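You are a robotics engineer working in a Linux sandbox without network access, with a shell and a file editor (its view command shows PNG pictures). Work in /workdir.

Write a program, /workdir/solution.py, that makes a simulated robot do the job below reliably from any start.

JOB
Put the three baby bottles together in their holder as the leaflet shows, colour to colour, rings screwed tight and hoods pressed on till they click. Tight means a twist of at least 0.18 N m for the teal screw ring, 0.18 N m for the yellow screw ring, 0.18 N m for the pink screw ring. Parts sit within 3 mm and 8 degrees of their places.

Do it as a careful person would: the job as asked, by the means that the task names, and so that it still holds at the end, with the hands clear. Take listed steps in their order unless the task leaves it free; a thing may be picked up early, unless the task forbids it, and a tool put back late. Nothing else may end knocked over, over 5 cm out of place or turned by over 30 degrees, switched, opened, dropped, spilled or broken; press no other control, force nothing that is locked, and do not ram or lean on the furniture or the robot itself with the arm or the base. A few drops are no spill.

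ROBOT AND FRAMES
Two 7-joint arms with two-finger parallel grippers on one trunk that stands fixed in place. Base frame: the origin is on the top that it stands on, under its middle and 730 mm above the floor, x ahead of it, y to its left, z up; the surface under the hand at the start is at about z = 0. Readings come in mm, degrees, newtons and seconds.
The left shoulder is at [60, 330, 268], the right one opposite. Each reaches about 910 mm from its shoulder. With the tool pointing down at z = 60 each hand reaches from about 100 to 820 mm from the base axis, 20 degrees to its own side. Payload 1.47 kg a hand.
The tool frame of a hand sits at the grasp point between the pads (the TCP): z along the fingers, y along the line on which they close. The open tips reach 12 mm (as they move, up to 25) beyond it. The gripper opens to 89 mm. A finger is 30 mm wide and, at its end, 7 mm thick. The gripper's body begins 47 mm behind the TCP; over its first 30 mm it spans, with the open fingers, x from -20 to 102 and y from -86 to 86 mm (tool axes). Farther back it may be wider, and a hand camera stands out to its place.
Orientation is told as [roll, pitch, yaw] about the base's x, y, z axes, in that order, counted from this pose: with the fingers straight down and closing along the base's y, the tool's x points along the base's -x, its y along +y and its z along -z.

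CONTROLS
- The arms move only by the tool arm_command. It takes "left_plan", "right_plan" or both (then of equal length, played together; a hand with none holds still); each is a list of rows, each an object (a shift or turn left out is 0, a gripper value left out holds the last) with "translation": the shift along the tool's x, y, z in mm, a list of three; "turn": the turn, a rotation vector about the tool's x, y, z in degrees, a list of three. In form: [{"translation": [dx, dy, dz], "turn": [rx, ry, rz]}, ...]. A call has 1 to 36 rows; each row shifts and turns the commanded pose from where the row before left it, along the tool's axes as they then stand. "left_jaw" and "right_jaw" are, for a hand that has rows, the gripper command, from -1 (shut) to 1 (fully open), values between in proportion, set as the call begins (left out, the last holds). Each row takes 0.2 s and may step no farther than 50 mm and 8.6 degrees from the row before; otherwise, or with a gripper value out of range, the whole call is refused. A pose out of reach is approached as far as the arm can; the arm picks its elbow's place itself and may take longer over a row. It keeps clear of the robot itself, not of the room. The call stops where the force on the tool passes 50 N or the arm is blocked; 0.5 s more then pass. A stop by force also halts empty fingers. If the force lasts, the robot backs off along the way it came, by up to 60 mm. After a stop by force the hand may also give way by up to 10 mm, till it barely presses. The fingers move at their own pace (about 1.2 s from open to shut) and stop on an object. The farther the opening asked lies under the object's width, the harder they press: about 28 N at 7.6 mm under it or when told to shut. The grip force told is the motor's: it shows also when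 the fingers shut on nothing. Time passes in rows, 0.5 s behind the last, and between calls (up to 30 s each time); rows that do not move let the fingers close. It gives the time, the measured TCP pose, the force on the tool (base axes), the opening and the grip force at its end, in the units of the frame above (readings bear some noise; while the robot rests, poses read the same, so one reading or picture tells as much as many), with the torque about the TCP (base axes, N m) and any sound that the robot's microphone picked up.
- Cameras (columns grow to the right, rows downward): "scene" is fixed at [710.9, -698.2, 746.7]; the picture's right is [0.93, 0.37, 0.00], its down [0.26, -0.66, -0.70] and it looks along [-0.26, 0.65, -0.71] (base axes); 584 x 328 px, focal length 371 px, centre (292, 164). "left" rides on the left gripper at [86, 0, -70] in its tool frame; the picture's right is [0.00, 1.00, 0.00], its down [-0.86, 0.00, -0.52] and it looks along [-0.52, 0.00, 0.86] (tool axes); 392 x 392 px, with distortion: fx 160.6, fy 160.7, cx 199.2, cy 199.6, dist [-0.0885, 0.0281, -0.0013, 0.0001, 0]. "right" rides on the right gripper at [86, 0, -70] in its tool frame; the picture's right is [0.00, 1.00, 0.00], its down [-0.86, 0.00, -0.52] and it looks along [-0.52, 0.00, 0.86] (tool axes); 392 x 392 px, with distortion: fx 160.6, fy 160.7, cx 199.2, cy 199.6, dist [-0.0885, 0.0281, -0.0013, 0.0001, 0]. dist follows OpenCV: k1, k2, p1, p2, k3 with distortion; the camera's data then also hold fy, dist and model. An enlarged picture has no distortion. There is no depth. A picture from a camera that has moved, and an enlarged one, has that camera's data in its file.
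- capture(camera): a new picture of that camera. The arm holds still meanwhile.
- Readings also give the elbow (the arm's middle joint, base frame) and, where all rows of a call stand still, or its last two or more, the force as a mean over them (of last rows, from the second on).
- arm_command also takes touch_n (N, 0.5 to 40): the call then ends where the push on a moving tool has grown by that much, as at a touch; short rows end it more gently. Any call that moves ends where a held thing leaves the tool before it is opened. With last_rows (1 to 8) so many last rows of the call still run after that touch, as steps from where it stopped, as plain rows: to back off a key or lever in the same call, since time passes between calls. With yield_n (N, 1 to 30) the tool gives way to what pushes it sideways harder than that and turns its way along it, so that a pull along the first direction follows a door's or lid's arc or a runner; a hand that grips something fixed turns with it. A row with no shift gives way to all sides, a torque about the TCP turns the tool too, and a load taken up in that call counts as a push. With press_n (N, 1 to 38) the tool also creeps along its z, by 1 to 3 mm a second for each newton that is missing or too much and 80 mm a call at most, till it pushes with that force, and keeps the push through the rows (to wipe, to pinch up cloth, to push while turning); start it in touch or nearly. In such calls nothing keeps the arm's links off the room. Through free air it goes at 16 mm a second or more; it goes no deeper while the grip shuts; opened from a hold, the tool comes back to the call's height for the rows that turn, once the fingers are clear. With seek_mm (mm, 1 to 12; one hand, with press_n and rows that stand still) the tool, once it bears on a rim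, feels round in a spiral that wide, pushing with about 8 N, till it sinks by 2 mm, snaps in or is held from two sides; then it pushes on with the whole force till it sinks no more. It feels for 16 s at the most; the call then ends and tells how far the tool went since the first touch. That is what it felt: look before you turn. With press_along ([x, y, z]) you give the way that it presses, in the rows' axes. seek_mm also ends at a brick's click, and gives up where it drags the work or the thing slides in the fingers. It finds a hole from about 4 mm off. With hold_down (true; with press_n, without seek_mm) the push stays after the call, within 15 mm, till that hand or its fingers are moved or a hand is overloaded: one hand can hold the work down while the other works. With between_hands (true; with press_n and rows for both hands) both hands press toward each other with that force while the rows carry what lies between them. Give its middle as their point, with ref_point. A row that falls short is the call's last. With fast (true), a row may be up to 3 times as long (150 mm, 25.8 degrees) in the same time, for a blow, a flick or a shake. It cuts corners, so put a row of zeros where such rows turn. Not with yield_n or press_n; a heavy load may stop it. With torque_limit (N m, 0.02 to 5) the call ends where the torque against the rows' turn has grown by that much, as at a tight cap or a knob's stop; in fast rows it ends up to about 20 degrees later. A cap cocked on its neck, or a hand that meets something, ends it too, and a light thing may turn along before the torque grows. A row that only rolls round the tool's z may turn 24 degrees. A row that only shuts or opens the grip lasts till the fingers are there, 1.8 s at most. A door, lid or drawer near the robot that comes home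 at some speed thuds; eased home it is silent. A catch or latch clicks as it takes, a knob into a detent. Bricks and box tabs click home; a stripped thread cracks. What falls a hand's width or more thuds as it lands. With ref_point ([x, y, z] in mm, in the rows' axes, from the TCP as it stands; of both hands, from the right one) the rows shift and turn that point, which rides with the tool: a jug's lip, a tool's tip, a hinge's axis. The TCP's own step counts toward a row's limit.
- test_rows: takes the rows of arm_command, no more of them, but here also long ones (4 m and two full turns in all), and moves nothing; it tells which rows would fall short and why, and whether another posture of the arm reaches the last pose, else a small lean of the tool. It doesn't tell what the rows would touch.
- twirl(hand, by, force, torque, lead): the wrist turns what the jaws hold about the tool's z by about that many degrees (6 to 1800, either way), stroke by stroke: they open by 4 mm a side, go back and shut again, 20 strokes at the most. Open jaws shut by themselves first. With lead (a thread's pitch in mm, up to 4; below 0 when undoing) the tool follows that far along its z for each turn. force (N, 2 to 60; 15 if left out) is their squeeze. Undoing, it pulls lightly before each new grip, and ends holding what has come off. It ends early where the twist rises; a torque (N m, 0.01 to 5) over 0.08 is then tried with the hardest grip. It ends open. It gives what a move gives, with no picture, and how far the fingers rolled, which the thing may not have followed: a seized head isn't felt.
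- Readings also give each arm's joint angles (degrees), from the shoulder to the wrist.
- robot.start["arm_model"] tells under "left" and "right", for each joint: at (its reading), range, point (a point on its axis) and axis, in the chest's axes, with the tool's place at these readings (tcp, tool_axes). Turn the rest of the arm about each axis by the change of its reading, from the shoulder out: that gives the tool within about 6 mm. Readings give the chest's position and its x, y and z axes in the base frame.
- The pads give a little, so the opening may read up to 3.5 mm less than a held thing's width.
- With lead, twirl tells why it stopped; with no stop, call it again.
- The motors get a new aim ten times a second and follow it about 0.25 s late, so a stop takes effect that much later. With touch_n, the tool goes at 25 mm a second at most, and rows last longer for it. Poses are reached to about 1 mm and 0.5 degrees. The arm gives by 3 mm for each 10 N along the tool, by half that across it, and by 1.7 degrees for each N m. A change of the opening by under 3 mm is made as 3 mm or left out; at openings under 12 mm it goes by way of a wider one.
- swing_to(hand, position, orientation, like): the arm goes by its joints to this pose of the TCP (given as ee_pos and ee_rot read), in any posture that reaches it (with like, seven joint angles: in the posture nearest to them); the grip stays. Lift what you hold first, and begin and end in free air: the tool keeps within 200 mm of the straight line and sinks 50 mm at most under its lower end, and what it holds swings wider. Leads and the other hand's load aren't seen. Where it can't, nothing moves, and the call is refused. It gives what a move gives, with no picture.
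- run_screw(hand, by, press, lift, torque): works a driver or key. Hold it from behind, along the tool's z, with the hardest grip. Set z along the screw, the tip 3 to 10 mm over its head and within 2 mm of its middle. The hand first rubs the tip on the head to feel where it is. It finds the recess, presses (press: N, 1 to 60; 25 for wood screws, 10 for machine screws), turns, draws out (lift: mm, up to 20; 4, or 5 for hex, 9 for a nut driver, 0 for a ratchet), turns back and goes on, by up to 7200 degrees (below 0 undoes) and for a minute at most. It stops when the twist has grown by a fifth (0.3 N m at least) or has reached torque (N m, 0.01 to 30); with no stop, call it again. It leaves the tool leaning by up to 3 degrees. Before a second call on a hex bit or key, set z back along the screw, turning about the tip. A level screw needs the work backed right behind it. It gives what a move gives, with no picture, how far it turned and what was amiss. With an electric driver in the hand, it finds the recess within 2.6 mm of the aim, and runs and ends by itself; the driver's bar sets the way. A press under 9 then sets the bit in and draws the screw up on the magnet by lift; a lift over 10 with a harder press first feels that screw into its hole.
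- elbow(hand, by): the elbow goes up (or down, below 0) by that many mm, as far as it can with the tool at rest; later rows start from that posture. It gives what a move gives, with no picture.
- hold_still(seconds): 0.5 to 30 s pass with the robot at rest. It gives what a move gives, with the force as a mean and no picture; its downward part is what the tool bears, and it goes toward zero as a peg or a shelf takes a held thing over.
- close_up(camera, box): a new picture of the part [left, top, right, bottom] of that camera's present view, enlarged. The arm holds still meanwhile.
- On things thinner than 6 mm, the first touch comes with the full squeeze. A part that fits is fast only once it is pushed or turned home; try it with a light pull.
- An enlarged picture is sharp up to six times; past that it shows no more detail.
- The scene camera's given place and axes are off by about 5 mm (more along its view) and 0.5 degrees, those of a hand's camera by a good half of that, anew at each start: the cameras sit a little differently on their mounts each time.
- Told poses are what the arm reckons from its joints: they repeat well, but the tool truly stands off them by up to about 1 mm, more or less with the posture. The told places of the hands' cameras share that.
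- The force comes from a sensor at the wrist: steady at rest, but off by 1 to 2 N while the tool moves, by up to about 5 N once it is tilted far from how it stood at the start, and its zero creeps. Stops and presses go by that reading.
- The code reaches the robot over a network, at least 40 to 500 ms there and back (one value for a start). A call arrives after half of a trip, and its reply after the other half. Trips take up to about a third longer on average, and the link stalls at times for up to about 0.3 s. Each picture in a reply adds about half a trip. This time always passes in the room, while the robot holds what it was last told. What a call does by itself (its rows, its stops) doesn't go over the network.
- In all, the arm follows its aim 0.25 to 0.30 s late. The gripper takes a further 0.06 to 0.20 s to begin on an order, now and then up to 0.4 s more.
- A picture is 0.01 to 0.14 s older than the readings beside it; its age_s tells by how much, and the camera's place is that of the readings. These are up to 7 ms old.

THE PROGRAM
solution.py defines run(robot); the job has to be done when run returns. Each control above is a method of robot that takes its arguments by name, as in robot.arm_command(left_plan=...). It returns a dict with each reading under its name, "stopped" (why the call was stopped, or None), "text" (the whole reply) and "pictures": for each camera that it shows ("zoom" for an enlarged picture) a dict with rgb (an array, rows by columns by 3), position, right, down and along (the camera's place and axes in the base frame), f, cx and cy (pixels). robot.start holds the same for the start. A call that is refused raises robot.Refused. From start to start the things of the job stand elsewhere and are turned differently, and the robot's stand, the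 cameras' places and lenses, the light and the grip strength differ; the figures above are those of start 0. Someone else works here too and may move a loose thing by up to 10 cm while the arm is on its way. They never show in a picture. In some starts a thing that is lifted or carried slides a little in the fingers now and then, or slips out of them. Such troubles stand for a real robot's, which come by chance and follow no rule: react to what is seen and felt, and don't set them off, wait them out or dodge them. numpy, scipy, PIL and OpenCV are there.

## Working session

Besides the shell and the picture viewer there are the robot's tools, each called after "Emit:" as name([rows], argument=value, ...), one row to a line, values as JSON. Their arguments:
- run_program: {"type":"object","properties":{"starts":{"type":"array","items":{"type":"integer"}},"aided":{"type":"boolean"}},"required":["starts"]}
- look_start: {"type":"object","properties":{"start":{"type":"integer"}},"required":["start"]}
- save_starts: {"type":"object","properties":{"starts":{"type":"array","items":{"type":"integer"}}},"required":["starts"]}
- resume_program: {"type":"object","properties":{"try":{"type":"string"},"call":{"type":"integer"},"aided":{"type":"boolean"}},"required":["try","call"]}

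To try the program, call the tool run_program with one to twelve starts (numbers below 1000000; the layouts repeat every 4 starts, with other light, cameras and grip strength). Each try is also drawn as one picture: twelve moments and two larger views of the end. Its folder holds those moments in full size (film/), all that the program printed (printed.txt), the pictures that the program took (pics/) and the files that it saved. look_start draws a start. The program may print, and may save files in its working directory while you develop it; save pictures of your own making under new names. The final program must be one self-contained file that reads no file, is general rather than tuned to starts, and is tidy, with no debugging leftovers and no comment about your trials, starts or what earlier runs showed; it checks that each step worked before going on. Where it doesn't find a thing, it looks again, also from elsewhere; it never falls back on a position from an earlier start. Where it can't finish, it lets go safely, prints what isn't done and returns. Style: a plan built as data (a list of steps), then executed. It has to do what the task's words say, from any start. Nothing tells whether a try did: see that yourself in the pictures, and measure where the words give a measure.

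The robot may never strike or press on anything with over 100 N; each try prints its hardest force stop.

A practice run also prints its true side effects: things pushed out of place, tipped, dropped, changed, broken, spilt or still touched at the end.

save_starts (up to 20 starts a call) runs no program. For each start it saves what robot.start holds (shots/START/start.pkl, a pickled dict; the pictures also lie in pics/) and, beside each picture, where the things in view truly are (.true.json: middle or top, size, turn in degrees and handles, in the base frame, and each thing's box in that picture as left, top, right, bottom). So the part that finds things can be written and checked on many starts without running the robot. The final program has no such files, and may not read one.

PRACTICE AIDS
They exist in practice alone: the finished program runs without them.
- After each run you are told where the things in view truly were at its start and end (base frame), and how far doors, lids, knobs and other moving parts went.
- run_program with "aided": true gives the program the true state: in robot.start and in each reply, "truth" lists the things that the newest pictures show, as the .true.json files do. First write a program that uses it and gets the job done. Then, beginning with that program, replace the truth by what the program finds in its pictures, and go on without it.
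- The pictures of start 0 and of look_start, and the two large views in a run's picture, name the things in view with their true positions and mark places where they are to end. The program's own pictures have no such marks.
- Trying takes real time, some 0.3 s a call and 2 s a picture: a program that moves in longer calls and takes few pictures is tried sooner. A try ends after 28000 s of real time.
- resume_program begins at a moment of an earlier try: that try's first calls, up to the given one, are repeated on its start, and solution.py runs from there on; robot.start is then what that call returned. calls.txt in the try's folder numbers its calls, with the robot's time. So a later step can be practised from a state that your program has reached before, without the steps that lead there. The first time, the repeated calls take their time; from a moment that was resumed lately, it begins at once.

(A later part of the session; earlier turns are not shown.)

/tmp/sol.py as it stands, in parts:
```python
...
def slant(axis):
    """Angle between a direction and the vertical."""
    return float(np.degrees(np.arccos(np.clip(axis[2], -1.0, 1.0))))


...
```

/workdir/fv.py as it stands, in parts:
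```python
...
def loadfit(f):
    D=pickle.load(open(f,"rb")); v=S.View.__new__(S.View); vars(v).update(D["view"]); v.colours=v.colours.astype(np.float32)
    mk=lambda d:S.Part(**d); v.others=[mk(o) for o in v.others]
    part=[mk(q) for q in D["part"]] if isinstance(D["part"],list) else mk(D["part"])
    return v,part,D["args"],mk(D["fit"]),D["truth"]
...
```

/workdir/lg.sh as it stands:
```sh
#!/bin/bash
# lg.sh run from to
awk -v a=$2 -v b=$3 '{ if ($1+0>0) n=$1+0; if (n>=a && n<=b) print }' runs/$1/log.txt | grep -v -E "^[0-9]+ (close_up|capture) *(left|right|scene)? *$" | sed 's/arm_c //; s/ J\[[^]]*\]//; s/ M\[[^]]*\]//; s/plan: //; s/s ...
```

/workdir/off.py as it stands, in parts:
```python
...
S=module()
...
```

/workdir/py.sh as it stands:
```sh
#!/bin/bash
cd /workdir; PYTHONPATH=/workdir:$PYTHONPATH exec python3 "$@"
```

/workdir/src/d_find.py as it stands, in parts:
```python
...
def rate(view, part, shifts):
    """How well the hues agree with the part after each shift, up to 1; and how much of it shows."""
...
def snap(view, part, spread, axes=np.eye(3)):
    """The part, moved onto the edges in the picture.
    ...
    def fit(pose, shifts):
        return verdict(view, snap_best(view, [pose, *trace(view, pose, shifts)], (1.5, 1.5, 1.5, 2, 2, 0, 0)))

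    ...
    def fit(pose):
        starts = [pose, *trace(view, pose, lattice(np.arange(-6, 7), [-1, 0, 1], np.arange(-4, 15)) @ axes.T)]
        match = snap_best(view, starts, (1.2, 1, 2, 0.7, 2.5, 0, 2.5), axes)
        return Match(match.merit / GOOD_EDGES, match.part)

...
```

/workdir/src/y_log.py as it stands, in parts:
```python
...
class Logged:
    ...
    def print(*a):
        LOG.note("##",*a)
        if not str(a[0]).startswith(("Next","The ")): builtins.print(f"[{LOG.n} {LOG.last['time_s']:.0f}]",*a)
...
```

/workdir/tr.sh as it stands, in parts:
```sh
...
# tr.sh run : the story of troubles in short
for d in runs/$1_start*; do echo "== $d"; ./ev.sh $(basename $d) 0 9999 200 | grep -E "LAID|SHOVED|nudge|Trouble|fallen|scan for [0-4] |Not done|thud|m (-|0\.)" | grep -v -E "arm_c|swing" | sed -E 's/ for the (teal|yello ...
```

```bash
cd /workdir; sed -n '447,512p;688,775p' runs/042_start56/log.txt | grep -v -E "^[0-9]+ (close_up|capture)" | sed 's/arm_c //; s/ J\[[^]]*\]//; s/ M\[[^]]*\]//; s/plan: //; s/stopped in row//; s/the force on the tool.*/TOUCH/; s/; the commanded.*//; s/ want .*//' | cut -c1-150
```

```text
## Next: set a nipple on the teal bottle.
## nudge nipple for the teal bottle from [287.0, -109.0, 12.0] by [9.0, -217.0, 0.0]
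324 [562] r swing  p[414.3,-470.2,344.3] r[3.5,-16.3,83.9] F[-0.2,0.2,-0.1] w56.4 g0.1  
325 [565] l swing  p[324.8,-13.5,169.9] r[0.0,24.8,47.3] F[-0.7,0.1,-0.6] w59.5 g0.0
326 [566] l swing  p[324.9,-13.3,90.3] r[0.0,25.1,47.7] F[-0.7,0.0,-0.6] w59.5 g0.1
327 [568] l {1,jaw: 0} p[324.7,-13.2,89.9] r[0.0,25.1,47.7] F[-0.6,0.1,-0.7] w0.0 g20.5  
328 [569] l {2} p[289.2,-51.6,90.0] r[0.0,25.0,47.7] F[-0.7,0.0,-0.6] w0.0 g20.5  
329 [571] l {5,touch_n: 4} p[288.8,-51.7,40.7] r[0.0,25.1,47.7] F[-0.7,0.2,-0.5] w0.0 g20.6  
330 [574] l {36,touch_n: 7} p[291.3,-88.7,42.2] r[0.0,25.1,47.6] F[-0.5,0.9,0.4] w0.0 g20.6  9 (left hand): TOUCH
331 [575] l {1} p[290.3,-83.0,40.7] r[0.0,25.1,47.7] F[-0.7,0.2,-0.5] w0.0 g20.1  
332 [576] l {2} p[290.7,-83.4,88.5] r[-0.1,25.0,47.7] F[-0.7,-0.1,-0.4] w0.0 g20.1  
333 [578] l {1,jaw: 60} p[290.9,-83.3,88.8] r[0.0,25.1,47.7] F[-0.9,0.0,-0.5] w59.5 g0.1  
334 [579] l {1} p[290.4,-83.1,106.5] r[0.0,25.0,47.7] F[-0.9,0.0,-0.6] w59.5 g0.0  
335 [581] l swing  p[598.6,332.0,332.8] r[-0.1,0.1,80.0] F[-0.3,-0.3,-0.4] w59.5 g0.0  
336 [584] r swing  p[295.4,-126.0,299.9] r[-0.1,0.1,-104.7] F[-0.1,-0.3,-0.3] w56.4 g0.1  
   scan for 1 found 1 ['nipple teal [286.0, -113.0, 21.0] tilt 114 m 0.74']
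339 [588] r swing  p[432.2,-338.1,374.3] r[-9.7,3.7,-143.5] F[0.0,0.0,0.1] w56.4 g0.1  
340 [590] l swing  p[297.4,-101.1,169.9] r[-0.1,0.1,45.0] F[-0.4,0.0,-0.3] w59.5 g0.1  
   fit_fallen nipple teal m 2.10 at [274.5, -126.1, 20.2] tilt 113 az 55 err [-1.3, 0.6, 1.5] true tilt 114 yaw -15.0
## Next: set a nipple on the teal bottle.
## nudge nipple for the teal bottle from [285.0, -111.0, 12.0] by [9.0, -217.0, 0.0]
342 [596] r swing  p[566.4,-490.7,370.7] r[9.7,-1.8,-163.4] F[-0.4,0.0,-0.2] w56.4 g0.1  
343 [598] l swing  p[343.1,-66.8,89.9] r[-0.1,24.9,2.5] F[-0.6,-0.4,-0.1] w59.5 g0.2  
344 [600] l {1,jaw: 0} p[343.1,-66.8,89.9] r[-0.1,24.9,2.5] F[-0.7,-0.3,-0.1] w0.0 g17.9  
345 [601] l {2} p[291.0,-69.3,89.9] r[-0.1,24.8,2.6] F[-0.4,-0.2,0.0] w0.0 g17.8  
346 [603] l {5,touch_n: 4} p[290.7,-69.2,41.0] r[-0.1,24.9,2.5] F[-0.4,-0.3,-0.1] w0.0 g16.8  
347 [606] l {36,touch_n: 7} p[292.9,-102.4,41.4] r[-0.1,24.9,2.5] F[-0.5,-0.3,-0.1] w0.0 g18.3  9 (left hand): TOUCH
348 [607] l {1} p[291.6,-97.3,41.1] r[-0.1,24.9,2.5] F[-0.5,-0.3,0.0] w0.0 g17.7  
349 [608] l {2} p[292.0,-96.6,89.9] r[-0.1,24.8,2.6] F[-0.5,-0.2,-0.3] w0.0 g17.0  
350 [610] l {1,jaw: 60} p[292.0,-96.8,89.8] r[-0.1,24.9,2.5] F[-0.5,-0.4,-0.2] w59.5 g0.0  
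351 [611] l {1} p[292.2,-96.7,107.2] r[-0.1,24.8,2.6] F[-0.6,-0.4,-0.3] w59.5 g0.0  
352 [613] l swing  p[293.5,-96.0,169.5] r[-0.1,24.8,2.6] F[-0.5,-0.2,0.1] w59.5 g0.0  
353 [615] l swing  p[597.8,331.5,332.5] r[0.0,0.0,79.9] F[-0.1,-0.2,-0.1] w59.5 g0.0  
354 [617] r swing  p[309.4,-139.1,300.2] r[0.0,0.0,-164.8] F[-0.2,-0.3,0.1] w56.4 g0.1  
   scan for 1 found 1 ['nipple teal [291.0, -119.0, 21.0] tilt 114 m 0.76']
357 [622] r swing  p[419.7,-467.2,315.1] r[-12.9,-17.1,142.5] F[0.1,-0.1,0.1] w56.4 g0.1  
358 [624] l swing  p[307.1,-123.4,169.4] r[0.3,-0.1,-15.0] F[-0.3,-0.2,-0.2] w59.5 g0.0  
   fit_fallen nipple teal m 2.14 at [274.2, -132.6, 20.0] tilt 114 az 54 err [-1.3, 0.9, 0.2] true tilt 114 yaw -17.0
## Next: set a nipple on the teal bottle.
## nudge nipple for the teal bottle from [285.0, -118.0, 12.0] by [9.0, -207.0, 0.0]
360 [630] l swing  p[565.4,146.4,332.2] r[-0.3,0.9,59.9] F[0.0,-0.1,-0.1] w59.5 g0.1  
361 [633] r swing  p[324.9,-110.2,170.0] r[0.0,24.8,-42.6] F[0.1,-0.3,0.4] w56.4 g0.2  
362 [634] r swing  p[325.7,-111.0,90.1] r[0.2,25.1,-42.4] F[-0.2,-0.2,0.1] w56.4 g0.0
363 [636] r {1,jaw: 0} p[325.6,-110.9,90.1] r[0.2,25.1,-42.4] F[-0.2,0.0,0.0] w0.0 g22.7  
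364 [637] r {2} p[287.2,-75.6,89.8] r[0.2,25.0,-42.4] F[0.3,-0.4,0.1] w0.0 g22.9  
365 [640] r {5,touch_n: 4} p[287.8,-75.5,41.0] r[0.2,25.1,-42.4] F[-0.2,-0.1,0.0] w0.0 g22.8  
366 [643] r {36,touch_n: 7} p[289.7,-122.1,41.5] r[0.2,25.2,-42.4] F[-0.1,-0.4,0.0] w0.0 g23.0  12 (right hand): TOUCH
367 [644] r {1} p[288.6,-116.9,41.1] r[0.2,25.1,-42.4] F[-0.3,-0.3,-0.1] w0.0 g22.4  
368 [645] r {2} p[289.0,-116.5,89.0] r[0.0,25.0,-42.6] F[0.1,-0.3,0.0] w0.0 g22.9  
369 [647] r {1,jaw: 60} p[289.1,-116.4,89.5] r[0.0,25.0,-42.6] F[0.2,-0.2,0.0] w59.5 g0.0  
370 [648] r {1} p[289.5,-116.6,107.9] r[0.1,25.0,-42.6] F[0.1,0.1,0.1] w59.5 g0.1  
371 [650] r swing  p[413.7,-468.3,344.6] r[-3.8,16.0,-98.0] F[-0.1,-0.3,-0.2] w59.5 g0.0  
372 [653] l swing  p[281.9,-185.4,300.4] r[-0.1,0.1,75.0] F[-0.1,0.0,-0.2] w59.5 g0.1  
   scan for 1 found 1 ['nipple teal [280.0, -151.0, 21.0] tilt 114 m 0.60']
375 [657] l swing  p[559.5,134.8,341.3] r[-4.5,-2.2,120.9] F[-0.1,-0.1,-0.3] w59.5 g0.1  
376 [660] r swing  p[271.1,-165.4,169.5] r[0.0,0.0,-119.9] F[-0.2,-0.6,0.2] w59.5 g0.0  
   fit_fallen nipple teal m 2.74 at [276.9, -154.0, 19.4] tilt 114 az 54 err [0.4, -0.6, 0.5] true tilt 114 yaw -30.0
## nudge nipple for the teal bottle from [282.0, -100.0, 12.0] by [4.0, 327.0, 0.0]
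514 [926] r swing  p[414.3,-467.4,343.8] r[3.6,-16.3,83.8] F[-0.5,-0.5,0.1] w60.1 g0.2  
515 [931] l swing  p[327.2,-105.5,280.3] r[-0.3,25.2,44.1] F[-0.6,-0.7,-0.4] w59.5 g0.1  
516 [933] l swing  p[327.9,-105.6,85.1] r[0.1,24.9,44.1] F[-0.6,-0.6,-0.5] w59.5 g0.0  
517 [935] l {1,jaw: 0} p[328.2,-105.4,85.0] r[0.1,24.8,44.1] F[-0.6,-0.6,-0.5] w0.0 g22.3  
518 [937] l {2} p[290.8,-141.8,85.6] r[0.1,24.8,44.1] F[-0.7,-0.4,-0.5] w0.0 g22.8  
519 [939] l {5,touch_n: 4} p[291.4,-140.5,40.4] r[0.1,24.9,44.2] F[-0.6,-0.5,-0.5] w0.0 g22.8  
520 [943] l {36,touch_n: 7} p[292.9,-73.6,41.3] r[-0.1,24.9,44.2] F[-0.6,-0.6,-0.5] w0.0 g22.0  16 (left hand): TOUCH
521 [944] l {1} p[292.2,-78.9,40.0] r[-0.1,24.9,44.2] F[-0.6,-0.6,-0.6] w0.0 g22.2  
522 [945] l {1} p[291.9,-78.3,85.4] r[-0.2,24.9,44.2] F[-0.4,-0.6,-0.3] w0.0 g22.7  
523 [947] l {1,jaw: 60} p[292.1,-78.4,84.5] r[-0.1,24.9,44.2] F[-0.6,-0.5,-0.7] w60.1 g0.0  
524 [948] l {1} p[291.6,-78.1,107.0] r[-0.2,24.9,44.2] F[-0.5,-0.5,-0.6] w60.1 g0.1  
525 [950] l swing  p[292.1,-77.1,170.5] r[-0.1,24.7,44.5] F[-0.7,-0.5,-0.6] w60.1 g0.0  
526 [952] l swing  p[457.0,689.1,352.6] r[2.5,6.8,169.2] F[0.3,-1.0,-0.5] w60.1 g0.1  
527 [956] r swing  p[290.3,-11.7,300.4] r[0.0,-0.1,-105.1] F[-0.6,-0.5,-0.1] w60.1 g0.2  
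   scan for 1 found 1 ['nipple teal [274.0, -52.0, 21.0] tilt 114 m 0.70']
530 [960] r swing  p[438.5,-340.2,353.5] r[-15.0,0.0,-156.4] F[-0.8,0.3,0.3] w60.1 g0.0  
531 [963] l swing  p[285.9,-38.9,169.3] r[-0.1,-0.3,45.0] F[-0.3,-0.7,-0.3] w60.1 g0.1  
   fit_fallen nipple teal m 2.35 at [281.4, -64.3, 19.8] tilt 113 az 129 err [-1.0, 0.5, 1.1] true tilt 114 yaw -17.0
## Next: set a nipple on the teal bottle.
## nudge nipple for the teal bottle from [270.0, -50.0, 12.0] by [-12.0, 277.0, 0.0]
533 [968] l swing  p[317.5,-53.6,85.2] r[0.0,25.1,47.2] F[-0.6,-0.4,-0.5] w60.1 g0.1
534 [970] l {1,jaw: 0} p[317.6,-53.7,85.2] r[0.0,25.1,47.6] F[-0.6,-0.4,-0.4] w0.0 g22.2  
535 [971] l {2} p[282.1,-92.3,85.4] r[0.0,25.0,47.6] F[-0.7,-0.6,-0.5] w0.0 g22.5  
536 [973] l {5,touch_n: 4} p[282.2,-91.5,41.0] r[0.0,25.1,47.6] F[-0.5,-0.5,-0.5] w0.0 g22.5  
537 [976] l {36,touch_n: 7} p[279.9,-41.3,41.0] r[0.1,25.1,47.6] F[-0.6,-0.6,-0.6] w0.0 g22.4  12 (left hand): TOUCH
538 [977] l {1} p[280.3,-47.0,41.2] r[0.0,25.1,47.6] F[-0.6,-0.6,-0.5] w0.0 g22.8  
539 [978] l {1} p[280.6,-46.1,85.2] r[0.0,25.1,47.5] F[-0.6,-0.5,-0.5] w0.0 g22.9  
540 [980] l {1,jaw: 60} p[280.8,-46.2,85.0] r[0.0,25.1,47.6] F[-0.6,-0.5,-0.5] w60.5 g0.0  
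541 [982] l swing  p[432.3,338.8,374.4] r[0.7,10.2,78.2] F[-0.4,-0.5,-0.5] w60.5 g0.1  
542 [984] r swing  p[289.0,5.4,300.2] r[-0.1,0.1,-164.7] F[-0.6,-0.3,0.2] w60.1 g0.0  
   scan for 1 found 1 ['nipple teal [271.0, -20.0, 21.0] tilt 114 m 0.65']
545 [989] r swing  p[433.7,-336.7,373.5] r[-6.1,-8.2,143.1] F[-0.8,-0.8,-0.1] w60.1 g0.0  
546 [991] l swing  p[287.8,-20.4,169.8] r[0.0,-0.1,-0.3] F[-0.5,-0.7,-0.1] w60.5 g0.0  
   fit_fallen nipple teal m 2.25 at [269.8, -28.4, 19.8] tilt 113 az 109 err [-2.0, 1.4, 1.0] true tilt 114 yaw -37.0
## Next: set a nipple on the teal bottle.
## Trouble: neither hand can get at the nipple for the teal bottle.
548 [995] l swing  p[257.7,-33.2,300.6] r[-0.1,0.1,75.2] F[-0.3,-0.8,-0.2] w60.5 g0.1  
   scan for 1 found 1 ['nipple teal [261.0, -21.0, 21.0] tilt 114 m 0.59']
551 [1000] l swing  p[432.7,338.3,374.6] r[9.0,4.9,134.7] F[-0.4,-0.4,-0.6] w60.5 g0.1  
552 [1002] r swing  p[249.8,-32.8,169.8] r[-0.1,0.1,-135.0] F[-1.2,-0.5,0.1] w60.1 g0.0  
   fit_fallen nipple teal m 2.53 at [272.6, -29.4, 19.8] tilt 114 az 110 err [0.6, 0.4, 1.0] true tilt 114 yaw -37.0
## Next: set a nipple on the teal bottle.
## nudge nipple for the teal bottle from [267.0, -13.0, 12.0] by [-11.0, 247.0, 0.0]
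554 [1007] r swing  p[596.0,-317.7,346.4] r[5.4,2.9,168.4] F[-1.2,-0.5,0.2] w60.1 g0.1  
555 [1010] l swing  p[332.2,-50.3,170.2] r[0.1,24.8,2.7] F[-0.5,-1.0,-0.1] w60.5 g0.0  
556 [1012] l swing  p[332.4,-50.8,85.2] r[0.0,24.9,2.3] F[-0.4,-1.0,-0.2] w60.5 g0.1  
557 [1014] l {1,jaw: 0} p[332.4,-50.8,85.4] r[-0.1,24.8,2.3] F[-0.6,-1.0,-0.2] w0.0 g18.8  
558 [1015] l {2} p[280.8,-52.1,85.4] r[0.0,24.7,2.3] F[-0.5,-1.0,-0.3] w0.0 g18.0  
559 [1017] l {5,touch_n: 4} p[280.5,-52.9,40.7] r[-0.1,24.8,2.3] F[-0.4,-1.0,-0.1] w0.0 g18.8  
560 [1019] l {36,touch_n: 7} p[280.2,-30.6,40.7] r[0.0,24.8,2.3] F[-0.4,-1.2,-0.3] w0.0 g17.6  7 (left hand): TOUCH
561 [1020] l {1} p[279.7,-35.4,40.7] r[0.0,24.8,2.3] F[-0.4,-1.1,-0.1] w0.0 g17.9  
562 [1021] l {1} p[280.1,-36.3,85.7] r[-0.1,24.8,2.4] F[-0.4,-1.1,0.1] w0.0 g18.2  
563 [1023] l {1,jaw: 60} p[279.9,-36.3,85.3] r[0.0,24.9,2.4] F[-0.3,-0.9,-0.2] w60.1 g0.0  
564 [1024] l swing  p[280.3,-36.7,170.4] r[-0.2,24.8,2.4] F[-0.6,-1.3,0.0] w60.1 g0.0  
565 [1027] l swing  p[244.5,9.6,300.5] r[0.0,0.0,0.1] F[-0.2,-0.7,-0.4] w60.1 g0.0  
   fit_resting ring yellow m 1.99 at [448.8, 179.1, 9.1] tilt 0 az -126 err [-1.2, 2.1, -0.4] true tilt 0 yaw 0.0
   fit_resting ring pink m 1.90 at [450.3, 263.8, 9.4] tilt 0 az -125 err [-0.7, 1.8, -0.1] true tilt 0 yaw 0.0
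   scan for 1 found 1 ['nipple teal [259.0, 3.0, 21.0] tilt 114 m 0.62']
568 [1031] l swing  p[433.0,336.5,373.7] r[0.6,9.9,78.3] F[-0.3,-0.7,-0.5] w60.1 g0.0  
569 [1033] r swing  p[241.7,7.1,170.1] r[0.2,0.1,165.2] F[-0.8,0.1,0.1] w60.1 g0.1  
   fit_fallen nipple teal m 2.57 at [272.0, -15.8, 19.7] tilt 114 az 108 err [1.3, 0.2, 0.9] true tilt 114 yaw -38.0
## Next: set a nipple on the teal bottle.
## nudge nipple for the teal bottle from [266.0, 1.0, 12.0] by [-10.0, 237.0, 0.0]
571 [1037] r swing  p[433.6,-339.7,374.6] r[-0.3,-10.4,106.0] F[-0.8,-0.2,0.0] w60.1 g0.0  
572 [1040] l swing  p[312.7,-0.7,85.4] r[0.1,25.1,47.5] F[-0.7,-0.6,-0.2] w60.1 g0.1
573 [1041] l {1,jaw: 0} p[312.7,-0.5,85.5] r[0.1,25.1,47.5] F[-0.6,-0.5,-0.4] w0.0 g22.7  
574 [1042] l {2} p[276.9,-38.8,85.4] r[0.2,25.0,47.6] F[-0.7,-0.4,-0.6] w0.0 g23.1  
575 [1045] l {5,touch_n: 4} p[277.3,-38.9,41.0] r[0.1,25.1,47.5] F[-0.5,-0.5,-0.5] w0.0 g22.6  
576 [1051] l {36,touch_n: 7} p[272.6,87.6,41.6] r[0.1,25.1,47.5] F[-0.4,-0.3,-0.4] w0.0 g22.6  28 (left hand): TOUCH
577 [1052] l {1} p[272.3,82.4,41.6] r[0.1,25.1,47.5] F[-0.4,-0.4,-0.5] w0.0 g22.1  
578 [1053] l {1} p[272.5,82.0,85.3] r[0.1,25.0,47.5] F[-0.4,-0.4,-0.6] w0.0 g22.8  
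579 [1055] l {1,jaw: 60} p[272.1,82.4,85.2] r[0.1,25.0,47.5] F[-0.4,-0.4,-0.6] w59.5 g0.0  
580 [1057] l {5} p[271.5,83.1,279.9] r[0.0,24.9,47.5] F[-0.4,-0.4,-0.5] w59.5 g0.1  
## Not done: set a nipple on the teal bottle; set a nipple on the yellow bottle; set a nipple on the pink bottle; set the teal ring on; screw the teal
## real: 1218 s, cpu 163 s
```

```bash
cd /workdir; grep -n "Trouble" runs/042_start54/log.txt; n=$(grep -n "does not go onto" runs/042_start54/log.txt | head -1 | cut -d: -f1); sed -n "$((n-62)),$((n+3))p" runs/042_start54/log.txt | grep -v -E "^[0-9]+ (close_up|capture)" | sed 's/arm_c //; s/ J\[[^]]*\]//; s/plan: //; s/stopped in row//; s/the force on the tool.*/TOUCH/; s/; the commanded.*//; s/ want .*//' | cut -c1-150
```

```text
398:## Trouble: the right hand stopped: stopped in row 4 (right hand): the held thing left the tool; the commanded pose is now the measured one.
455:## Trouble: the right hand stopped: stopped (right hand): the held thing left the tool; the commanded pose is now the measured one.
473:## Trouble: the fingers did not shut on the vent for the pink bottle.
980:## Trouble: the pink ring does not go onto the nipple for the pink bottle.
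1032:## Trouble: the pink ring does not go onto the nipple for the pink bottle.
688 [1159] r swing  p[569.7,-63.8,170.7] r[-0.2,-0.1,-179.9] F[0.3,0.4,-0.6] M[-0.07,0.06,0.0] w63.6 g0.0  
   fit_fallen ring pink m 2.44 at [586.5, -62.2, 9.1] tilt 0 az 43 err [-0.5, -1.2, -0.4] true tilt 0 yaw -75.0
## Next: set the pink ring on.
690 [1162] r swing  p[535.3,-63.1,102.8] r[-0.3,-0.1,-179.9] F[0.4,0.4,-0.7] M[-0.06,0.08,0.01] w63.6 g0.0  
   fit_resting ring pink m 2.39 at [587.0, -62.1, 9.0] tilt 0 az 24 err [0.0, -1.1, -0.5] true tilt 0 yaw -75.0
692 [1165] r {2,jaw: 64} p[587.5,-61.6,102.7] r[-0.2,-0.1,-179.9] F[0.4,0.5,-0.9] M[-0.08,0.07,0.0] w63.6 g0.1  
693 [1167] r {6,touch_n: 5} p[587.0,-62.3,46.2] r[-0.2,-0.1,-179.9] F[0.6,0.3,-0.6] M[-0.05,0.1,0.0] w63.6 g0.1  
   fit_resting ring pink m 2.15 at [587.4, -61.6, 9.1] tilt 0 az 21 err [0.4, -0.6, -0.4] true tilt 0 yaw -75.0
695 [1169] r {1,jaw: 37} p[587.1,-62.2,46.6] r[-0.2,-0.1,-179.9] F[0.7,0.0,-0.2] M[0.0,0.1,0.0] w45.6 g22.9  
696 [1170] r {2} p[585.5,-62.4,121.2] r[-0.1,-0.2,-179.9] F[0.4,0.4,-1.0] M[-0.06,0.07,0.0] w45.6 g23.1  
   fit_held ring pink m 2.09 at [586.1, -62.3, 83.7] tilt 1 az 12 err [0.2, -0.3, 0.2] true tilt 0 yaw -75.0
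698 [1172] r swing  p[584.9,-62.7,220.9] r[-0.2,-0.1,-179.9] F[0.5,0.5,-0.6] M[-0.07,0.09,0.0] w45.6 g23.0  
699 [1174] r swing  p[292.7,8.6,213.0] r[-0.1,0.4,165.3] F[0.8,0.3,-0.8] M[-0.05,0.12,0.0] w45.6 g22.7  
   fit_resting nipple pink m 2.05 at [342.8, -6.1, 114.5] tilt 0 az -165 err [-0.2, -1.1, -1.0] true tilt 0 yaw 63.0
701 [1176] r {2} p[341.6,-5.9,213.1] r[-0.1,0.4,165.3] F[0.5,0.3,-0.8] M[-0.05,0.08,0.0] w45.6 g22.8  
   fit_held ring pink m 2.00 at [342.4, -6.5, 175.1] tilt 0 az 101 err [0.4, -0.5, -0.4] true tilt 1 yaw -90.0
703 [1177] r {1} p[341.7,-5.9,213.2] r[-0.1,0.4,165.3] F[0.6,0.5,-0.8] M[-0.08,0.09,0.0] w45.6 g22.9  
704 [1180] r {6,touch_n: 5} p[342.3,-5.6,159.5] r[-0.5,0.4,164.8] F[0.7,0.5,-0.6] M[-0.07,0.1,0.01] w45.6 g22.6  
705 [1182] r {7,touch_n: 3} p[342.0,-5.6,151.5] r[-0.5,0.4,164.8] F[0.8,0.4,-0.8] M[-0.06,0.13,0.01] w45.6 g23.2  5 (right hand): TOUCH
706 [1183] r {3} p[342.1,-5.4,149.8] r[-0.5,0.4,164.8] F[0.7,0.6,-0.7] M[-0.09,0.1,0.01] w45.6 g23.0  
707 [1184] r {3} p[342.0,-5.9,154.4] r[-0.5,0.4,164.8] F[0.6,0.5,-0.7] M[-0.07,0.1,0.0] w45.6 g23.0  
708 [1185] r {1} p[341.7,-7.0,154.5] r[-0.5,0.4,164.8] F[0.8,0.8,-0.8] M[-0.1,0.13,0.0] w45.6 g22.4  
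709 [1186] r {6,touch_n: 3} p[342.0,-6.9,152.7] r[-0.6,0.4,164.8] F[0.7,0.8,-0.1] M[-0.09,0.11,0.0] w45.6 g22.6  3 (right hand): TOUCH
   fit_held ring pink m 2.13 at [342.9, -7.0, 114.8] tilt 1 az 171 err [0.7, -1.0, -0.7] true tilt 2 yaw -90.0
711 [1187] r {3} p[342.1,-6.4,152.5] r[-0.7,0.4,164.8] F[0.5,0.7,2.6] M[-0.04,0.16,0.01] w45.6 g23.2  
712 [1188] r {3} p[342.0,-7.1,154.7] r[-0.5,0.4,164.8] F[0.9,0.6,-0.7] M[-0.1,0.14,0.0] w45.6 g22.7  
713 [1189] r {1} p[340.8,-5.7,154.5] r[-0.5,0.4,164.8] F[0.8,0.6,-0.9] M[-0.09,0.12,0.0] w45.6 g23.1  
714 [1190] r {6,touch_n: 3} p[341.3,-5.4,150.7] r[-0.5,0.4,164.8] F[1.0,0.5,-0.9] M[-0.07,0.13,0.0] w45.6 g23.0  4 (right hand): TOUCH
715 [1192] r {3} p[341.3,-5.7,150.1] r[-0.5,0.4,164.8] F[0.7,0.7,-0.7] M[-0.1,0.1,0.0] w45.6 g22.6  
716 [1193] r {3} p[341.3,-6.0,154.0] r[-0.5,0.4,164.8] F[0.5,0.5,-0.8] M[-0.08,0.08,0.01] w45.6 g23.1  
717 [1194] r {1} p[341.4,-6.7,154.0] r[-0.5,0.4,164.8] F[0.8,0.6,-0.9] M[-0.1,0.12,0.0] w45.6 g22.6  
718 [1195] r {5,touch_n: 3} p[341.2,-6.6,152.1] r[-0.6,0.4,164.8] F[0.7,0.5,0.2] M[-0.05,0.14,0.01] w45.6 g22.2  3 (right hand): TOUCH
719 [1196] r {3} p[341.0,-6.1,152.0] r[-0.8,0.5,164.8] F[0.7,0.6,2.7] M[-0.03,0.1,0.0] w45.6 g22.3  
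720 [1197] r {3} p[340.8,-6.9,154.0] r[-0.5,0.4,164.8] F[0.7,0.7,-0.7] M[-0.11,0.1,0.0] w45.6 g22.6  
721 [1198] r {1} p[340.0,-5.5,155.0] r[-0.5,0.4,164.8] F[0.7,0.6,-0.8] M[-0.1,0.1,0.0] w45.6 g23.6  
722 [1199] r {6,touch_n: 3} p[340.5,-5.3,154.5] r[-0.5,0.4,164.8] F[0.8,0.6,-0.3] M[-0.09,0.12,0.0] w45.6 g23.2  2 (right hand): TOUCH
   fit_held ring pink m 2.14 at [341.5, -5.4, 116.5] tilt 2 az 167 err [0.1, -0.3, -1.0] true tilt 3 yaw -90.0
724 [1200] r {3} p[340.9,-5.3,154.3] r[-0.5,0.6,164.7] F[0.0,-0.3,3.4] M[-0.23,0.04,-0.02] w45.6 g22.3  
725 [1202] r {3} p[340.6,-5.6,157.3] r[-0.5,0.4,164.8] F[0.5,0.4,-0.8] M[-0.06,0.09,0.0] w45.6 g22.8  
726 [1202] r {1} p[341.4,-7.0,157.0] r[-0.5,0.4,164.7] F[0.7,0.6,-0.7] M[-0.08,0.12,0.0] w45.6 g23.2  
727 [1204] r {6,touch_n: 3} p[341.0,-6.4,152.2] r[-0.6,0.4,164.8] F[0.7,0.5,-0.2] M[-0.08,0.1,0.0] w45.6 g23.0  4 (right hand): TOUCH
728 [1205] r {3} p[341.5,-5.8,151.8] r[-0.8,0.5,164.8] F[0.3,0.5,2.8] M[0.0,0.08,0.02] w45.6 g23.0  
729 [1206] r {3} p[341.1,-6.4,154.0] r[-0.5,0.4,164.8] F[0.6,0.8,-0.6] M[-0.13,0.1,0.01] w45.6 g22.4  
730 [1207] r {1} p[341.4,-5.4,153.8] r[-0.5,0.4,164.8] F[0.5,0.9,-0.8] M[-0.14,0.08,0.0] w45.6 g23.3  
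731 [1208] r {5,touch_n: 3} p[341.5,-5.2,150.6] r[-0.5,0.4,164.8] F[0.7,0.7,-0.7] M[-0.11,0.1,0.0] w45.6 g23.0  3 (right hand): TOUCH
732 [1209] r {3} p[341.4,-5.2,149.3] r[-0.5,0.4,164.8] F[0.8,0.4,-0.7] M[-0.07,0.13,0.0] w45.6 g23.0  
733 [1211] r {3} p[341.7,-5.5,153.3] r[-0.5,0.4,164.8] F[0.7,0.6,-0.7] M[-0.08,0.11,0.0] w45.6 g23.1  
734 [1211] r {1} p[340.4,-4.9,153.1] r[-0.5,0.4,164.8] F[0.6,0.8,-0.7] M[-0.11,0.09,0.0] w45.6 g23.1  
735 [1212] r {5,touch_n: 3} p[340.5,-4.6,150.1] r[-0.5,0.4,164.7] F[0.8,0.5,-0.5] M[-0.08,0.11,0.0] w45.6 g22.8  3 (right hand): TOUCH
   fit_held ring pink m 2.10 at [342.2, -4.8, 112.2] tilt 4 az 166 err [0.4, -0.6, -1.4] true tilt 5 yaw -90.0
737 [1214] r {3} p[340.9,-4.2,149.9] r[-0.6,0.6,164.7] F[0.8,0.2,2.1] M[-0.15,0.03,0.0] w45.6 g23.2  
738 [1215] r {3} p[340.7,-5.1,152.9] r[-0.5,0.4,164.8] F[0.6,0.4,-0.7] M[-0.06,0.1,0.01] w45.6 g22.9  
739 [1216] r {1} p[340.7,-5.1,152.9] r[-0.5,0.4,164.8] F[0.6,0.7,-0.6] M[-0.1,0.1,0.01] w45.6 g23.3  
## Trouble: the pink ring does not go onto the nipple for the pink bottle.
740 [1217] r {4} p[340.7,-5.1,152.9] r[-0.5,0.4,164.8] F[0.6,0.4,-0.8] M[-0.07,0.09,0.01] w45.6 g23.0  
741 [1219] r {3} p[340.9,-5.6,251.1] r[-0.5,0.4,164.8] F[0.5,0.8,-0.8] M[-0.11,0.09,0.0] w45.6 g23.4  
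## Next: set the pink ring on.
```

```bash
cd /workdir; ./lg.sh 042_start52 405 470 165 | sed 's/; the commanded.*//' 
```

```text
405 [653] r swing  p[302.5,-112.2,170.3] r[-0.1,0.0,-45.1] F[0.3,0.2,0.6] w69.1 g0.0  
   fit_fallen nipple yellow m 2.11 at [284.9, -85.0, 20.3] tilt 114 az -94 err [-0.2, 0.2, 0.4] true tilt 114 yaw -135.0
## Next: set a nipple on the yellow bottle.
## nudge nipple for the yellow bottle from [284.0, -103.0, 12.0] by [6.0, -217.0, 0.0]
407 [660] r swing  p[592.4,-309.1,363.5] r[3.1,-8.6,-85.7] F[0.4,0.3,0.8] w69.1 g0.0
408 [664] l swing  p[326.1,-10.3,169.9] r[-0.3,24.9,46.4] F[-0.1,-0.1,-0.3] w59.6 g0.1
409 [665] l swing  p[325.6,-10.0,85.5] r[0.3,25.2,46.4] F[-0.1,-0.2,0.2] w59.6 g0.1  
410 [666] l {1,jaw: 0} p[325.6,-9.7,85.5] r[0.2,25.1,46.5] F[-0.1,-0.3,-0.1] w0.0 g20.8  
411 [667] l {2} p[289.3,-47.6,85.5] r[0.3,25.0,46.5] F[0.0,-0.1,-0.1] w0.0 g20.9  
412 [670] l {5,touch_n: 4} p[290.0,-47.4,40.8] r[0.2,25.1,46.5] F[0.1,-0.4,0.0] w0.0 g20.3  
413 [678] l {36,touch_n: 7} p[293.8,-226.2,40.6] r[0.3,25.1,46.5] F[0.0,-0.3,0.1] w0.0 g21.3  
414 [680] l {8,touch_n: 7} p[295.2,-266.3,40.8] r[0.2,25.1,46.5] F[-0.1,-0.2,-0.2] w0.0 g21.1  
415 [681] l {1} p[294.2,-261.5,40.7] r[0.2,25.1,46.5] F[0.0,-0.2,-0.1] w0.0 g20.5  
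416 [682] l {1} p[294.8,-261.6,86.4] r[0.1,25.1,46.5] F[-0.2,-0.5,-0.2] w0.0 g20.7  
417 [683] l {1,jaw: 60} p[294.5,-261.5,85.5] r[0.2,25.1,46.5] F[0.1,-0.3,-0.2] w59.6 g0.1  
418 [688] r swing  p[294.0,-342.1,299.6] r[-0.1,-0.2,105.0] F[0.4,0.4,0.6] w69.1 g0.0  
   scan for 1 found 1 ['nipple yellow [272.0, -278.0, 21.0] tilt 114 m 0.62']
421 [691] l swing  p[294.1,-261.7,170.7] r[0.1,25.1,46.5] F[0.0,-0.2,-0.2] w59.6 g0.0  
422 [692] l swing  p[563.4,143.0,333.9] r[-0.4,-1.4,68.5] F[-0.4,-0.1,-0.5] w59.6 g0.2  
423 [695] r swing  p[256.6,-285.7,170.0] r[0.1,0.0,-149.8] F[-0.1,0.3,0.2] w69.1 g0.0
   fit_fallen nipple yellow m 2.34 at [284.8, -280.3, 20.3] tilt 114 az -87 err [-0.2, -0.1, 0.4] true tilt 114 yaw -121.0
## Next: set a nipple on the yellow bottle.
425 [699] r swing  p[282.1,-224.5,219.9] r[-0.1,-35.0,93.0] F[1.3,-0.2,0.3] w69.1 g0.1  
426 [700] r swing  p[281.5,-224.3,114.8] r[0.2,-35.2,93.2] F[1.0,-0.5,0.1] w69.1 g0.2  
   fit_resting nipple yellow m 0.17 at [284.7, -281.2, 20.0] tilt 114 az -87 err [-0.4, -1.0, 0.0] true tilt 114 yaw -121.0
## Trouble: the nipple for the yellow bottle is not where it was.
428 [703] r swing  p[419.4,-467.4,315.9] r[11.7,-17.8,69.7] F[0.6,-0.1,0.3] w69.1 g0.1  
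429 [705] l swing  p[263.2,-292.9,299.4] r[0.4,-0.2,-15.1] F[0.1,-0.5,-0.8] w59.6 g0.1
   scan for 1 found 1 ['nipple yellow [280.0, -293.0, 21.0] tilt 114 m 0.62']
432 [710] l swing  p[563.0,140.9,333.7] r[0.2,-1.9,59.8] F[-0.4,-0.4,-0.3] w59.6 g0.1  
433 [712] r swing  p[268.0,-280.1,169.9] r[0.1,0.0,135.1] F[0.3,0.0,0.3] w69.1 g0.0
   fit_fallen nipple yellow m 2.66 at [284.8, -280.6, 20.4] tilt 115 az -87 err [-0.4, -0.3, 0.3] true tilt 114 yaw -121.0
## Next: set a nipple on the yellow bottle.
## Trouble: no free way was found.
## Next: set a nipple on the yellow bottle.
435 [718] r swing  p[281.6,-224.1,115.1] r[0.0,-35.0,92.6] F[1.1,-0.1,0.3] w69.1 g0.1
   fit_resting nipple yellow m 0.17 at [284.7, -281.4, 19.9] tilt 114 az -87 err [-0.4, -1.2, -0.1] true tilt 114 yaw -121.0
## Trouble: the nipple for the yellow bottle is not where it was.
437 [722] r swing  p[290.7,-276.3,300.0] r[0.1,0.0,-105.1] F[0.7,0.4,0.6] w69.1 g0.1
   scan for 1 found 1 ['nipple yellow [285.0, -279.0, 21.0] tilt 114 m 0.56']
440 [726] r swing  p[420.0,-468.1,315.4] r[-20.9,-4.3,-176.6] F[0.8,0.0,0.5] w69.1 g0.1  
441 [727] l swing  p[296.1,-269.4,168.2] r[0.0,-0.3,44.9] F[-0.3,-0.4,-0.4] w59.6 g0.0  
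   fit_fallen nipple yellow m 2.21 at [284.2, -281.0, 20.5] tilt 114 az -87 err [-0.9, -0.7, 0.4] true tilt 114 yaw -121.0
## Next: set a nipple on the yellow bottle.
## Trouble: no free way was found.
## Next: set a nipple on the yellow bottle.
## Trouble: no free way was found.
## Next: set a nipple on the yellow bottle.
443 [741] l swing  p[282.2,-237.0,111.0] r[0.0,-0.2,92.9] F[-0.2,-0.6,-0.2] w59.6 g0.1  
   fit_resting nipple yellow m 2.37 at [284.4, -281.4, 20.2] tilt 115 az -87 err [-0.7, -1.1, 0.1] true tilt 114 yaw -121.0
445 [742] l {2,jaw: 52} p[284.2,-288.7,110.3] r[0.0,-0.3,92.9] F[-0.4,-0.1,-0.5] w51.7 g0.2  
446 [745] l {8,touch_n: 5} p[284.6,-288.6,35.9] r[0.0,-0.2,92.9] F[-0.4,-0.4,-0.2] w51.7 g0.2  
447 [747] l {1,jaw: 22} p[284.7,-288.7,36.0] r[0.0,-0.2,92.9] F[-0.3,-0.4,0.0] w39.2 g27.9  
448 [748] l {2} p[285.4,-288.6,88.8] r[0.0,0.0,92.9] F[-0.4,-0.5,-0.2] w21.6 g0.0  2 (left hand): the held thing left the tool
## Trouble: the left hand stopped:  2 (left hand): the held thing left the tool
449 [749] l {4} p[285.4,-288.7,88.7] r[0.0,0.0,92.9] F[-0.3,-0.5,-0.2] w21.6 g0.1  1 (left hand): the held thing left the tool
## Trouble: the left hand stopped:  1 (left hand): the held thing left the tool
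450 [750] l {4} p[285.4,-288.6,88.6] r[0.0,0.0,92.9] F[-0.3,-0.5,-0.2] w21.6 g0.1  
451 [752] l {1,jaw: 50} p[285.4,-288.6,88.6] r[0.0,0.0,92.9] F[-0.2,-0.6,-0.3] w49.7 g0.1  
452 [754] l swing  p[562.9,140.8,333.6] r[-1.8,-0.5,142.6] F[-0.2,-0.4,-0.4] w49.7 g0.0  
453 [757] r swing  p[307.9,-298.8,299.4] r[0.1,-0.2,-179.9] F[0.1,0.3,0.5] w69.1 g0.1  
   scan for 1 found 1 ['nipple yellow [60.0, -250.0, 28.0] tilt 0 m 0.66']
   scan for 1 found 1 ['nipple yellow [281.0, -311.0, 28.0] tilt 0 m 0.67']
456 [762] r swing  p[420.2,-468.3,315.9] r[-12.3,-17.3,139.7] F[0.9,-0.4,0.0] w69.1 g0.0  
457 [764] l swing  p[280.0,-295.4,168.4] r[0.0,-0.4,90.1] F[-0.4,-0.6,-0.4] w49.7 g0.1  
   fit_fallen nipple yellow m 2.27 at [288.5, -321.8, 20.4] tilt 114 az 95 err [-0.1, -1.0, 0.5] true tilt 114 yaw -122.0
## Next: set a nipple on the yellow bottle.
459 [768] l swing  p[563.8,142.3,333.5] r[-2.1,-0.4,141.2] F[-0.1,0.0,-0.5] w49.7 g0.1  
460 [770] r swing  p[293.6,-377.5,115.4] r[-0.1,-35.1,-84.7] F[0.3,0.9,0.5] w69.1 g0.0  
   fit_resting nipple yellow m 0.61 at [288.3, -319.7, 20.1] tilt 115 az 95 err [-0.2, 0.9, -0.1] true tilt 114 yaw -122.0
## Trouble: the nipple for the yellow bottle is not where it was.
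462 [772] l {1,jaw: 66} p[562.8,141.8,333.6] r[-2.0,-0.4,141.2] F[-0.7,-0.4,-0.7] w65.5 g0.0  
463 [774] r swing  p[298.5,-285.2,300.6] r[0.5,-0.1,-120.0] F[0.4,0.2,1.0] w69.1 g0.0  
   scan for 1 found 1 ['nipple yellow [289.0, -300.0, 21.0] tilt 114 m 0.73']
466 [778] r swing  p[419.5,-467.1,315.9] r[-21.1,0.0,-165.7] F[0.7,0.0,0.3] w69.1 g0.0  
467 [781] l swing  p[304.7,-295.8,169.4] r[0.1,0.1,15.0] F[-0.1,-0.4,-0.2] w65.5 g0.0
   fit_fallen nipple yellow m 2.39 at [288.0, -321.2, 20.5] tilt 114 az 95 err [-0.5, -0.5, 0.5] true tilt 114 yaw -122.0
## Next: set a nipple on the yellow bottle.
469 [786] l swing  p[282.8,-261.8,111.2] r[0.2,0.2,94.8] F[-0.3,-0.3,-0.2] w65.5 g0.1  
   fit_resting nipple yellow m 2.23 at [288.3, -322.0, 20.3] tilt 114 az 95 err [-0.3, -1.2, 0.4] true tilt 114 yaw -122.0
```

```bash
cd /workdir; cat fv.py | head -30; ls runs/0[34]*/f*fit_resting*.pkl | wc -l; ls runs/0[34]*/f*fit_fallen*.pkl | wc -l
```

```text
"""fv.py: load a saved fit; draw overlays"""
from off import *
import cv2
def loadfit(f):
    D=pickle.load(open(f,"rb")); v=S.View.__new__(S.View); vars(v).update(D["view"]); v.colours=v.colours.astype(np.float32)
    mk=lambda d:S.Part(**d); v.others=[mk(o) for o in v.others]
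    part=[mk(q) for q in D["part"]] if isinstance(D["part"],list) else mk(D["part"])
    return v,part,D["args"],mk(D["fit"]),D["truth"]
def draw(v,parts,size=420):
    im=np.clip(v.colours,0,255).astype(np.uint8); k=size/im.shape[1]; im=cv2.resize(im,None,fx=k,fy=k,interpolation=cv2.INTER_CUBIC)
    for p,c in zip(parts,[(0,255,0),(255,0,0),(255,255,255)]):
        pts,_,_=S.outline_of(v,p,None)
        for x,y in v.project(p.to_base(pts))*k: cv2.circle(im,(int(x),int(y)),0,c,-1)
    return im
def sheet(ims,cols,out="/tmp/m.png"):
    h=max(i.shape[0] for i in ims); w=max(i.shape[1] for i in ims); W=np.zeros((h*((len(ims)+cols-1)//cols),w*cols,3),np.uint8)
    for k,i in enumerate(ims): W[k//cols*h:k//cols*h+i.shape[0],k%cols*w:k%cols*w+i.shape[1]]=i
    cv2.imwrite(out,W[...,::-1])
if __name__=="__main__":
    ims=[]
    for f in sys.argv[1:]:
        v,_,_,fit,_=loadfit(f); ims.append(draw(v,[fit],340))
    sheet(ims,3)
155
579
```

```bash
cd /workdir; cat > /tmp/v1.py <<'E'
from fv import *
NAMES={"vented bottle":"bottle","vent tube":"vent","bottle nipple":"nipple","screw ring":"ring","bottle hood":"hood"}
rows=[]
for f in sorted(glob.glob("runs/0[34]*/f*fit_resting*.pkl")):
    try: v,part,args,fit,truth=loadfit(f)
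    except Exception as e: continue
    T=[t for t in truth or [] if any(n in t["name"] and k==part.kind for n,k in NAMES.items()) and (t["name"].split()[0] not in S.COLOURS or t["name"].split()[0]==part.colour)]
    err=min([np.linalg.norm(np.array(t["centre"])-fit.middle) for t in T],default=999)
    e=S.snap(v,fit,(.3,.3,.1,0,0,0,0)).merit/S.GOOD_EDGES; h,sh=S.rate(v,fit,np.zeros((1,3)))
    rows.append((e,f[5:22],part.kind,round(float(2*h[0]/S.GOOD_HUES),2),round(float(sh),2),round(float(err),1),round(S.slant(fit.axis)),args))
for r in sorted(rows,reverse=True)[:45]: print(round(r[0],2),*r[1:])
E
./py.sh /tmp/v1.py
```

```text
2.77 042_start52/f0397 bottle 0.79 0.24 0.1 0 (8,)
2.72 039_start35/f0340 bottle 0.96 0.23 0.7 0 (8,)
2.64 039_start31/f0509 bottle 1.08 0.2 0.4 0 (8,)
2.59 039_start34/f0242 nipple 4.92 1.0 1.0 0 (18.0,)
2.57 042_start54/f0469 bottle 1.08 0.2 1.0 0 (8,)
2.56 034_start27/f0194 bottle 0.96 0.24 0.2 0 (8,)
2.55 039_start30/f0330 nipple 5.0 1.0 0.9 0 (18.0,)
2.53 039_start34/f0210 nipple 5.0 1.0 0.9 0 (18.0,)
2.52 039_start34/f0252 nipple 4.96 1.0 1.1 0 (18.0,)
2.52 042_start58/f0345 bottle 0.84 0.19 1.6 0 (8,)
2.5 039_start32/f0183 nipple 4.98 1.0 0.7 0 (18.0,)
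2.5 039_start30/f0523 bottle 0.74 0.34 0.5 0 (8,)
2.47 039_start41/f0292 nipple 4.79 1.0 1.3 0 (18.0,)
2.47 039_start31/f0244 nipple 4.95 1.0 1.0 0 (18.0,)
2.46 038_start33/f0143 bottle 0.72 0.22 2.7 0 (8,)
2.46 042_start50/f0649 bottle -0.24 0.25 0.8 0 (8,)
2.46 039_start32/f0217 nipple 4.94 1.0 0.8 0 (18.0,)
2.46 042_start52/f0436 nipple 0.18 0.95 1.2 114 (18.0,)
2.44 039_start41/f0265 nipple 4.79 1.0 1.1 0 (18.0,)
2.43 042_start52/f0427 nipple 0.17 0.95 1.1 114 (18.0,)
2.43 042_start55/f0226 bottle 1.14 0.25 0.9 0 (8,)
2.42 039_start35/f0208 nipple 4.78 1.0 1.3 0 (18.0,)
2.42 039_start35/f0237 nipple 4.98 1.0 1.1 0 (18.0,)
2.4 039_start31/f0313 bottle 1.05 0.21 1.5 0 (8,)
2.36 039_start31/f0215 nipple 5.0 1.0 0.4 0 (18.0,)
2.34 042_start54/f0663 bottle -0.0 0.29 1.1 0 (8,)
2.3 039_start30/f0340 nipple 5.0 1.0 0.6 0 (18.0,)
2.29 039_start30/f0783 bottle 0.83 0.25 0.9 0 (8,)
2.27 039_start35/f0261 nipple 5.0 1.0 1.4 0 (18.0,)
2.26 042_start59/f0699 bottle -0.28 0.15 1.1 0 (8,)
2.24 039_start30/f0392 nipple 4.99 1.0 0.7 0 (18.0,)
2.24 042_start52/f0905 bottle 0.04 0.21 0.7 0 (8,)
2.24 039_start41/f0442 bottle 1.14 0.23 0.8 0 (8,)
2.21 039_start37/f0332 nipple 5.0 1.0 1.3 0 (18.0,)
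2.21 039_start37/f0322 nipple 5.0 1.0 0.7 0 (18.0,)
2.2 041_start43/f0363 nipple -0.03 0.88 0.8 115 (18.0,)
2.18 034_start22/f0244 bottle 0.37 0.19 0.7 0 (8,)
2.16 039_start32/f0363 bottle 0.85 0.27 1.5 0 (8,)
2.15 039_start36/f0227 nipple 5.0 1.0 0.8 0 (18.0,)
2.14 041_start43/f0328 nipple -0.03 0.88 0.9 115 (18.0,)
2.11 041_start43/f0356 nipple -0.02 0.88 1.1 115 (18.0,)
2.09 041_start45/f0705 bottle -0.22 0.22 0.6 0 (8,)
2.06 031_start11/f0297 bottle 0.1 0.19 999.0 0 (8,)
2.05 039_start31/f0345 nipple 4.27 1.0 1.2 0 (18.0,)
2.05 039_start31/f0306 nipple 4.21 1.0 1.2 0 (18.0,)
```

```bash
cd /workdir; cat >> /tmp/v1.py <<'E'
print("false ones:")
for r in [r for r in sorted(rows,reverse=True) if r[5]>6][:14]: print(round(r[0],2),*r[1:])
print("true, low:")
for r in [r for r in sorted(rows,reverse=True) if r[5]<=6 and min(r[0],r[3])<1][-14:]: print(round(r[0],2),*r[1:])
E
./py.sh /tmp/v1.py | sed -n '46,$p'
```

```text
false ones:
2.06 031_start11/f0297 bottle 0.1 0.19 999.0 0 (8,)
1.05 034_start27/f0376 nipple 2.63 1.0 142.3 110 (18.0,)
0.99 042_start53/f0407 nipple 2.5 1.0 228.5 108 (18.0,)
0.95 031_start4/f0143_ bottle 3.97 1.0 6.7 86 (10.0,)
0.87 034_start22/f0286 nipple 1.44 1.0 225.7 91 (18.0,)
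0.85 031_start4/f0117_ bottle 4.03 1.0 8.3 87 (10.0,)
0.72 034_start22/f0256 nipple 2.18 1.0 265.4 104 (18.0,)
0.58 034_start27/f0366 nipple 1.41 1.0 193.4 104 (18.0,)
0.51 034_start26/f0086 bottle 0.98 1.0 26.0 93 (18.0,)
0.49 042_start53/f0591 nipple 1.7 1.0 257.1 104 (18.0,)
0.47 042_start53/f0520 nipple 1.56 1.0 200.0 104 (18.0,)
0.4 034_start27/f0334 nipple 1.97 1.0 346.4 102 (18.0,)
0.38 032_start14/f0066 bottle -0.72 1.0 53.1 0 (18.0,)
0.38 041_start48/f0583 hood 0.0 1.0 63.5 0 (22,)
true, low:
2.2 041_start43/f0363 nipple -0.03 0.88 0.8 115 (18.0,)
2.18 034_start22/f0244 bottle 0.37 0.19 0.7 0 (8,)
2.16 039_start32/f0363 bottle 0.85 0.27 1.5 0 (8,)
2.14 041_start43/f0328 nipple -0.03 0.88 0.9 115 (18.0,)
2.11 041_start43/f0356 nipple -0.02 0.88 1.1 115 (18.0,)
2.09 041_start45/f0705 bottle -0.22 0.22 0.6 0 (8,)
1.95 042_start54/f0569 bottle 0.54 0.28 1.3 0 (8,)
1.89 042_start59/f0730 bottle -0.36 0.12 2.4 0 (8,)
1.72 034_start22/f0227 bottle 0.94 0.25 0.6 0 (8,)
1.66 042_start52/f0461 nipple 0.61 0.95 1.0 115 (18.0,)
1.45 031_start5/f0197_ bottle 0.64 0.95 0.9 0 (8,)
0.98 034_start28/f0789 hood 4.23 1.0 5.0 15 (10.0,)
0.92 031_start4/f0130_ bottle 3.79 1.0 2.9 84 (10.0,)
0.89 041_start43/f0500 ring 3.43 1.0 2.1 0 (10.0,)
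```

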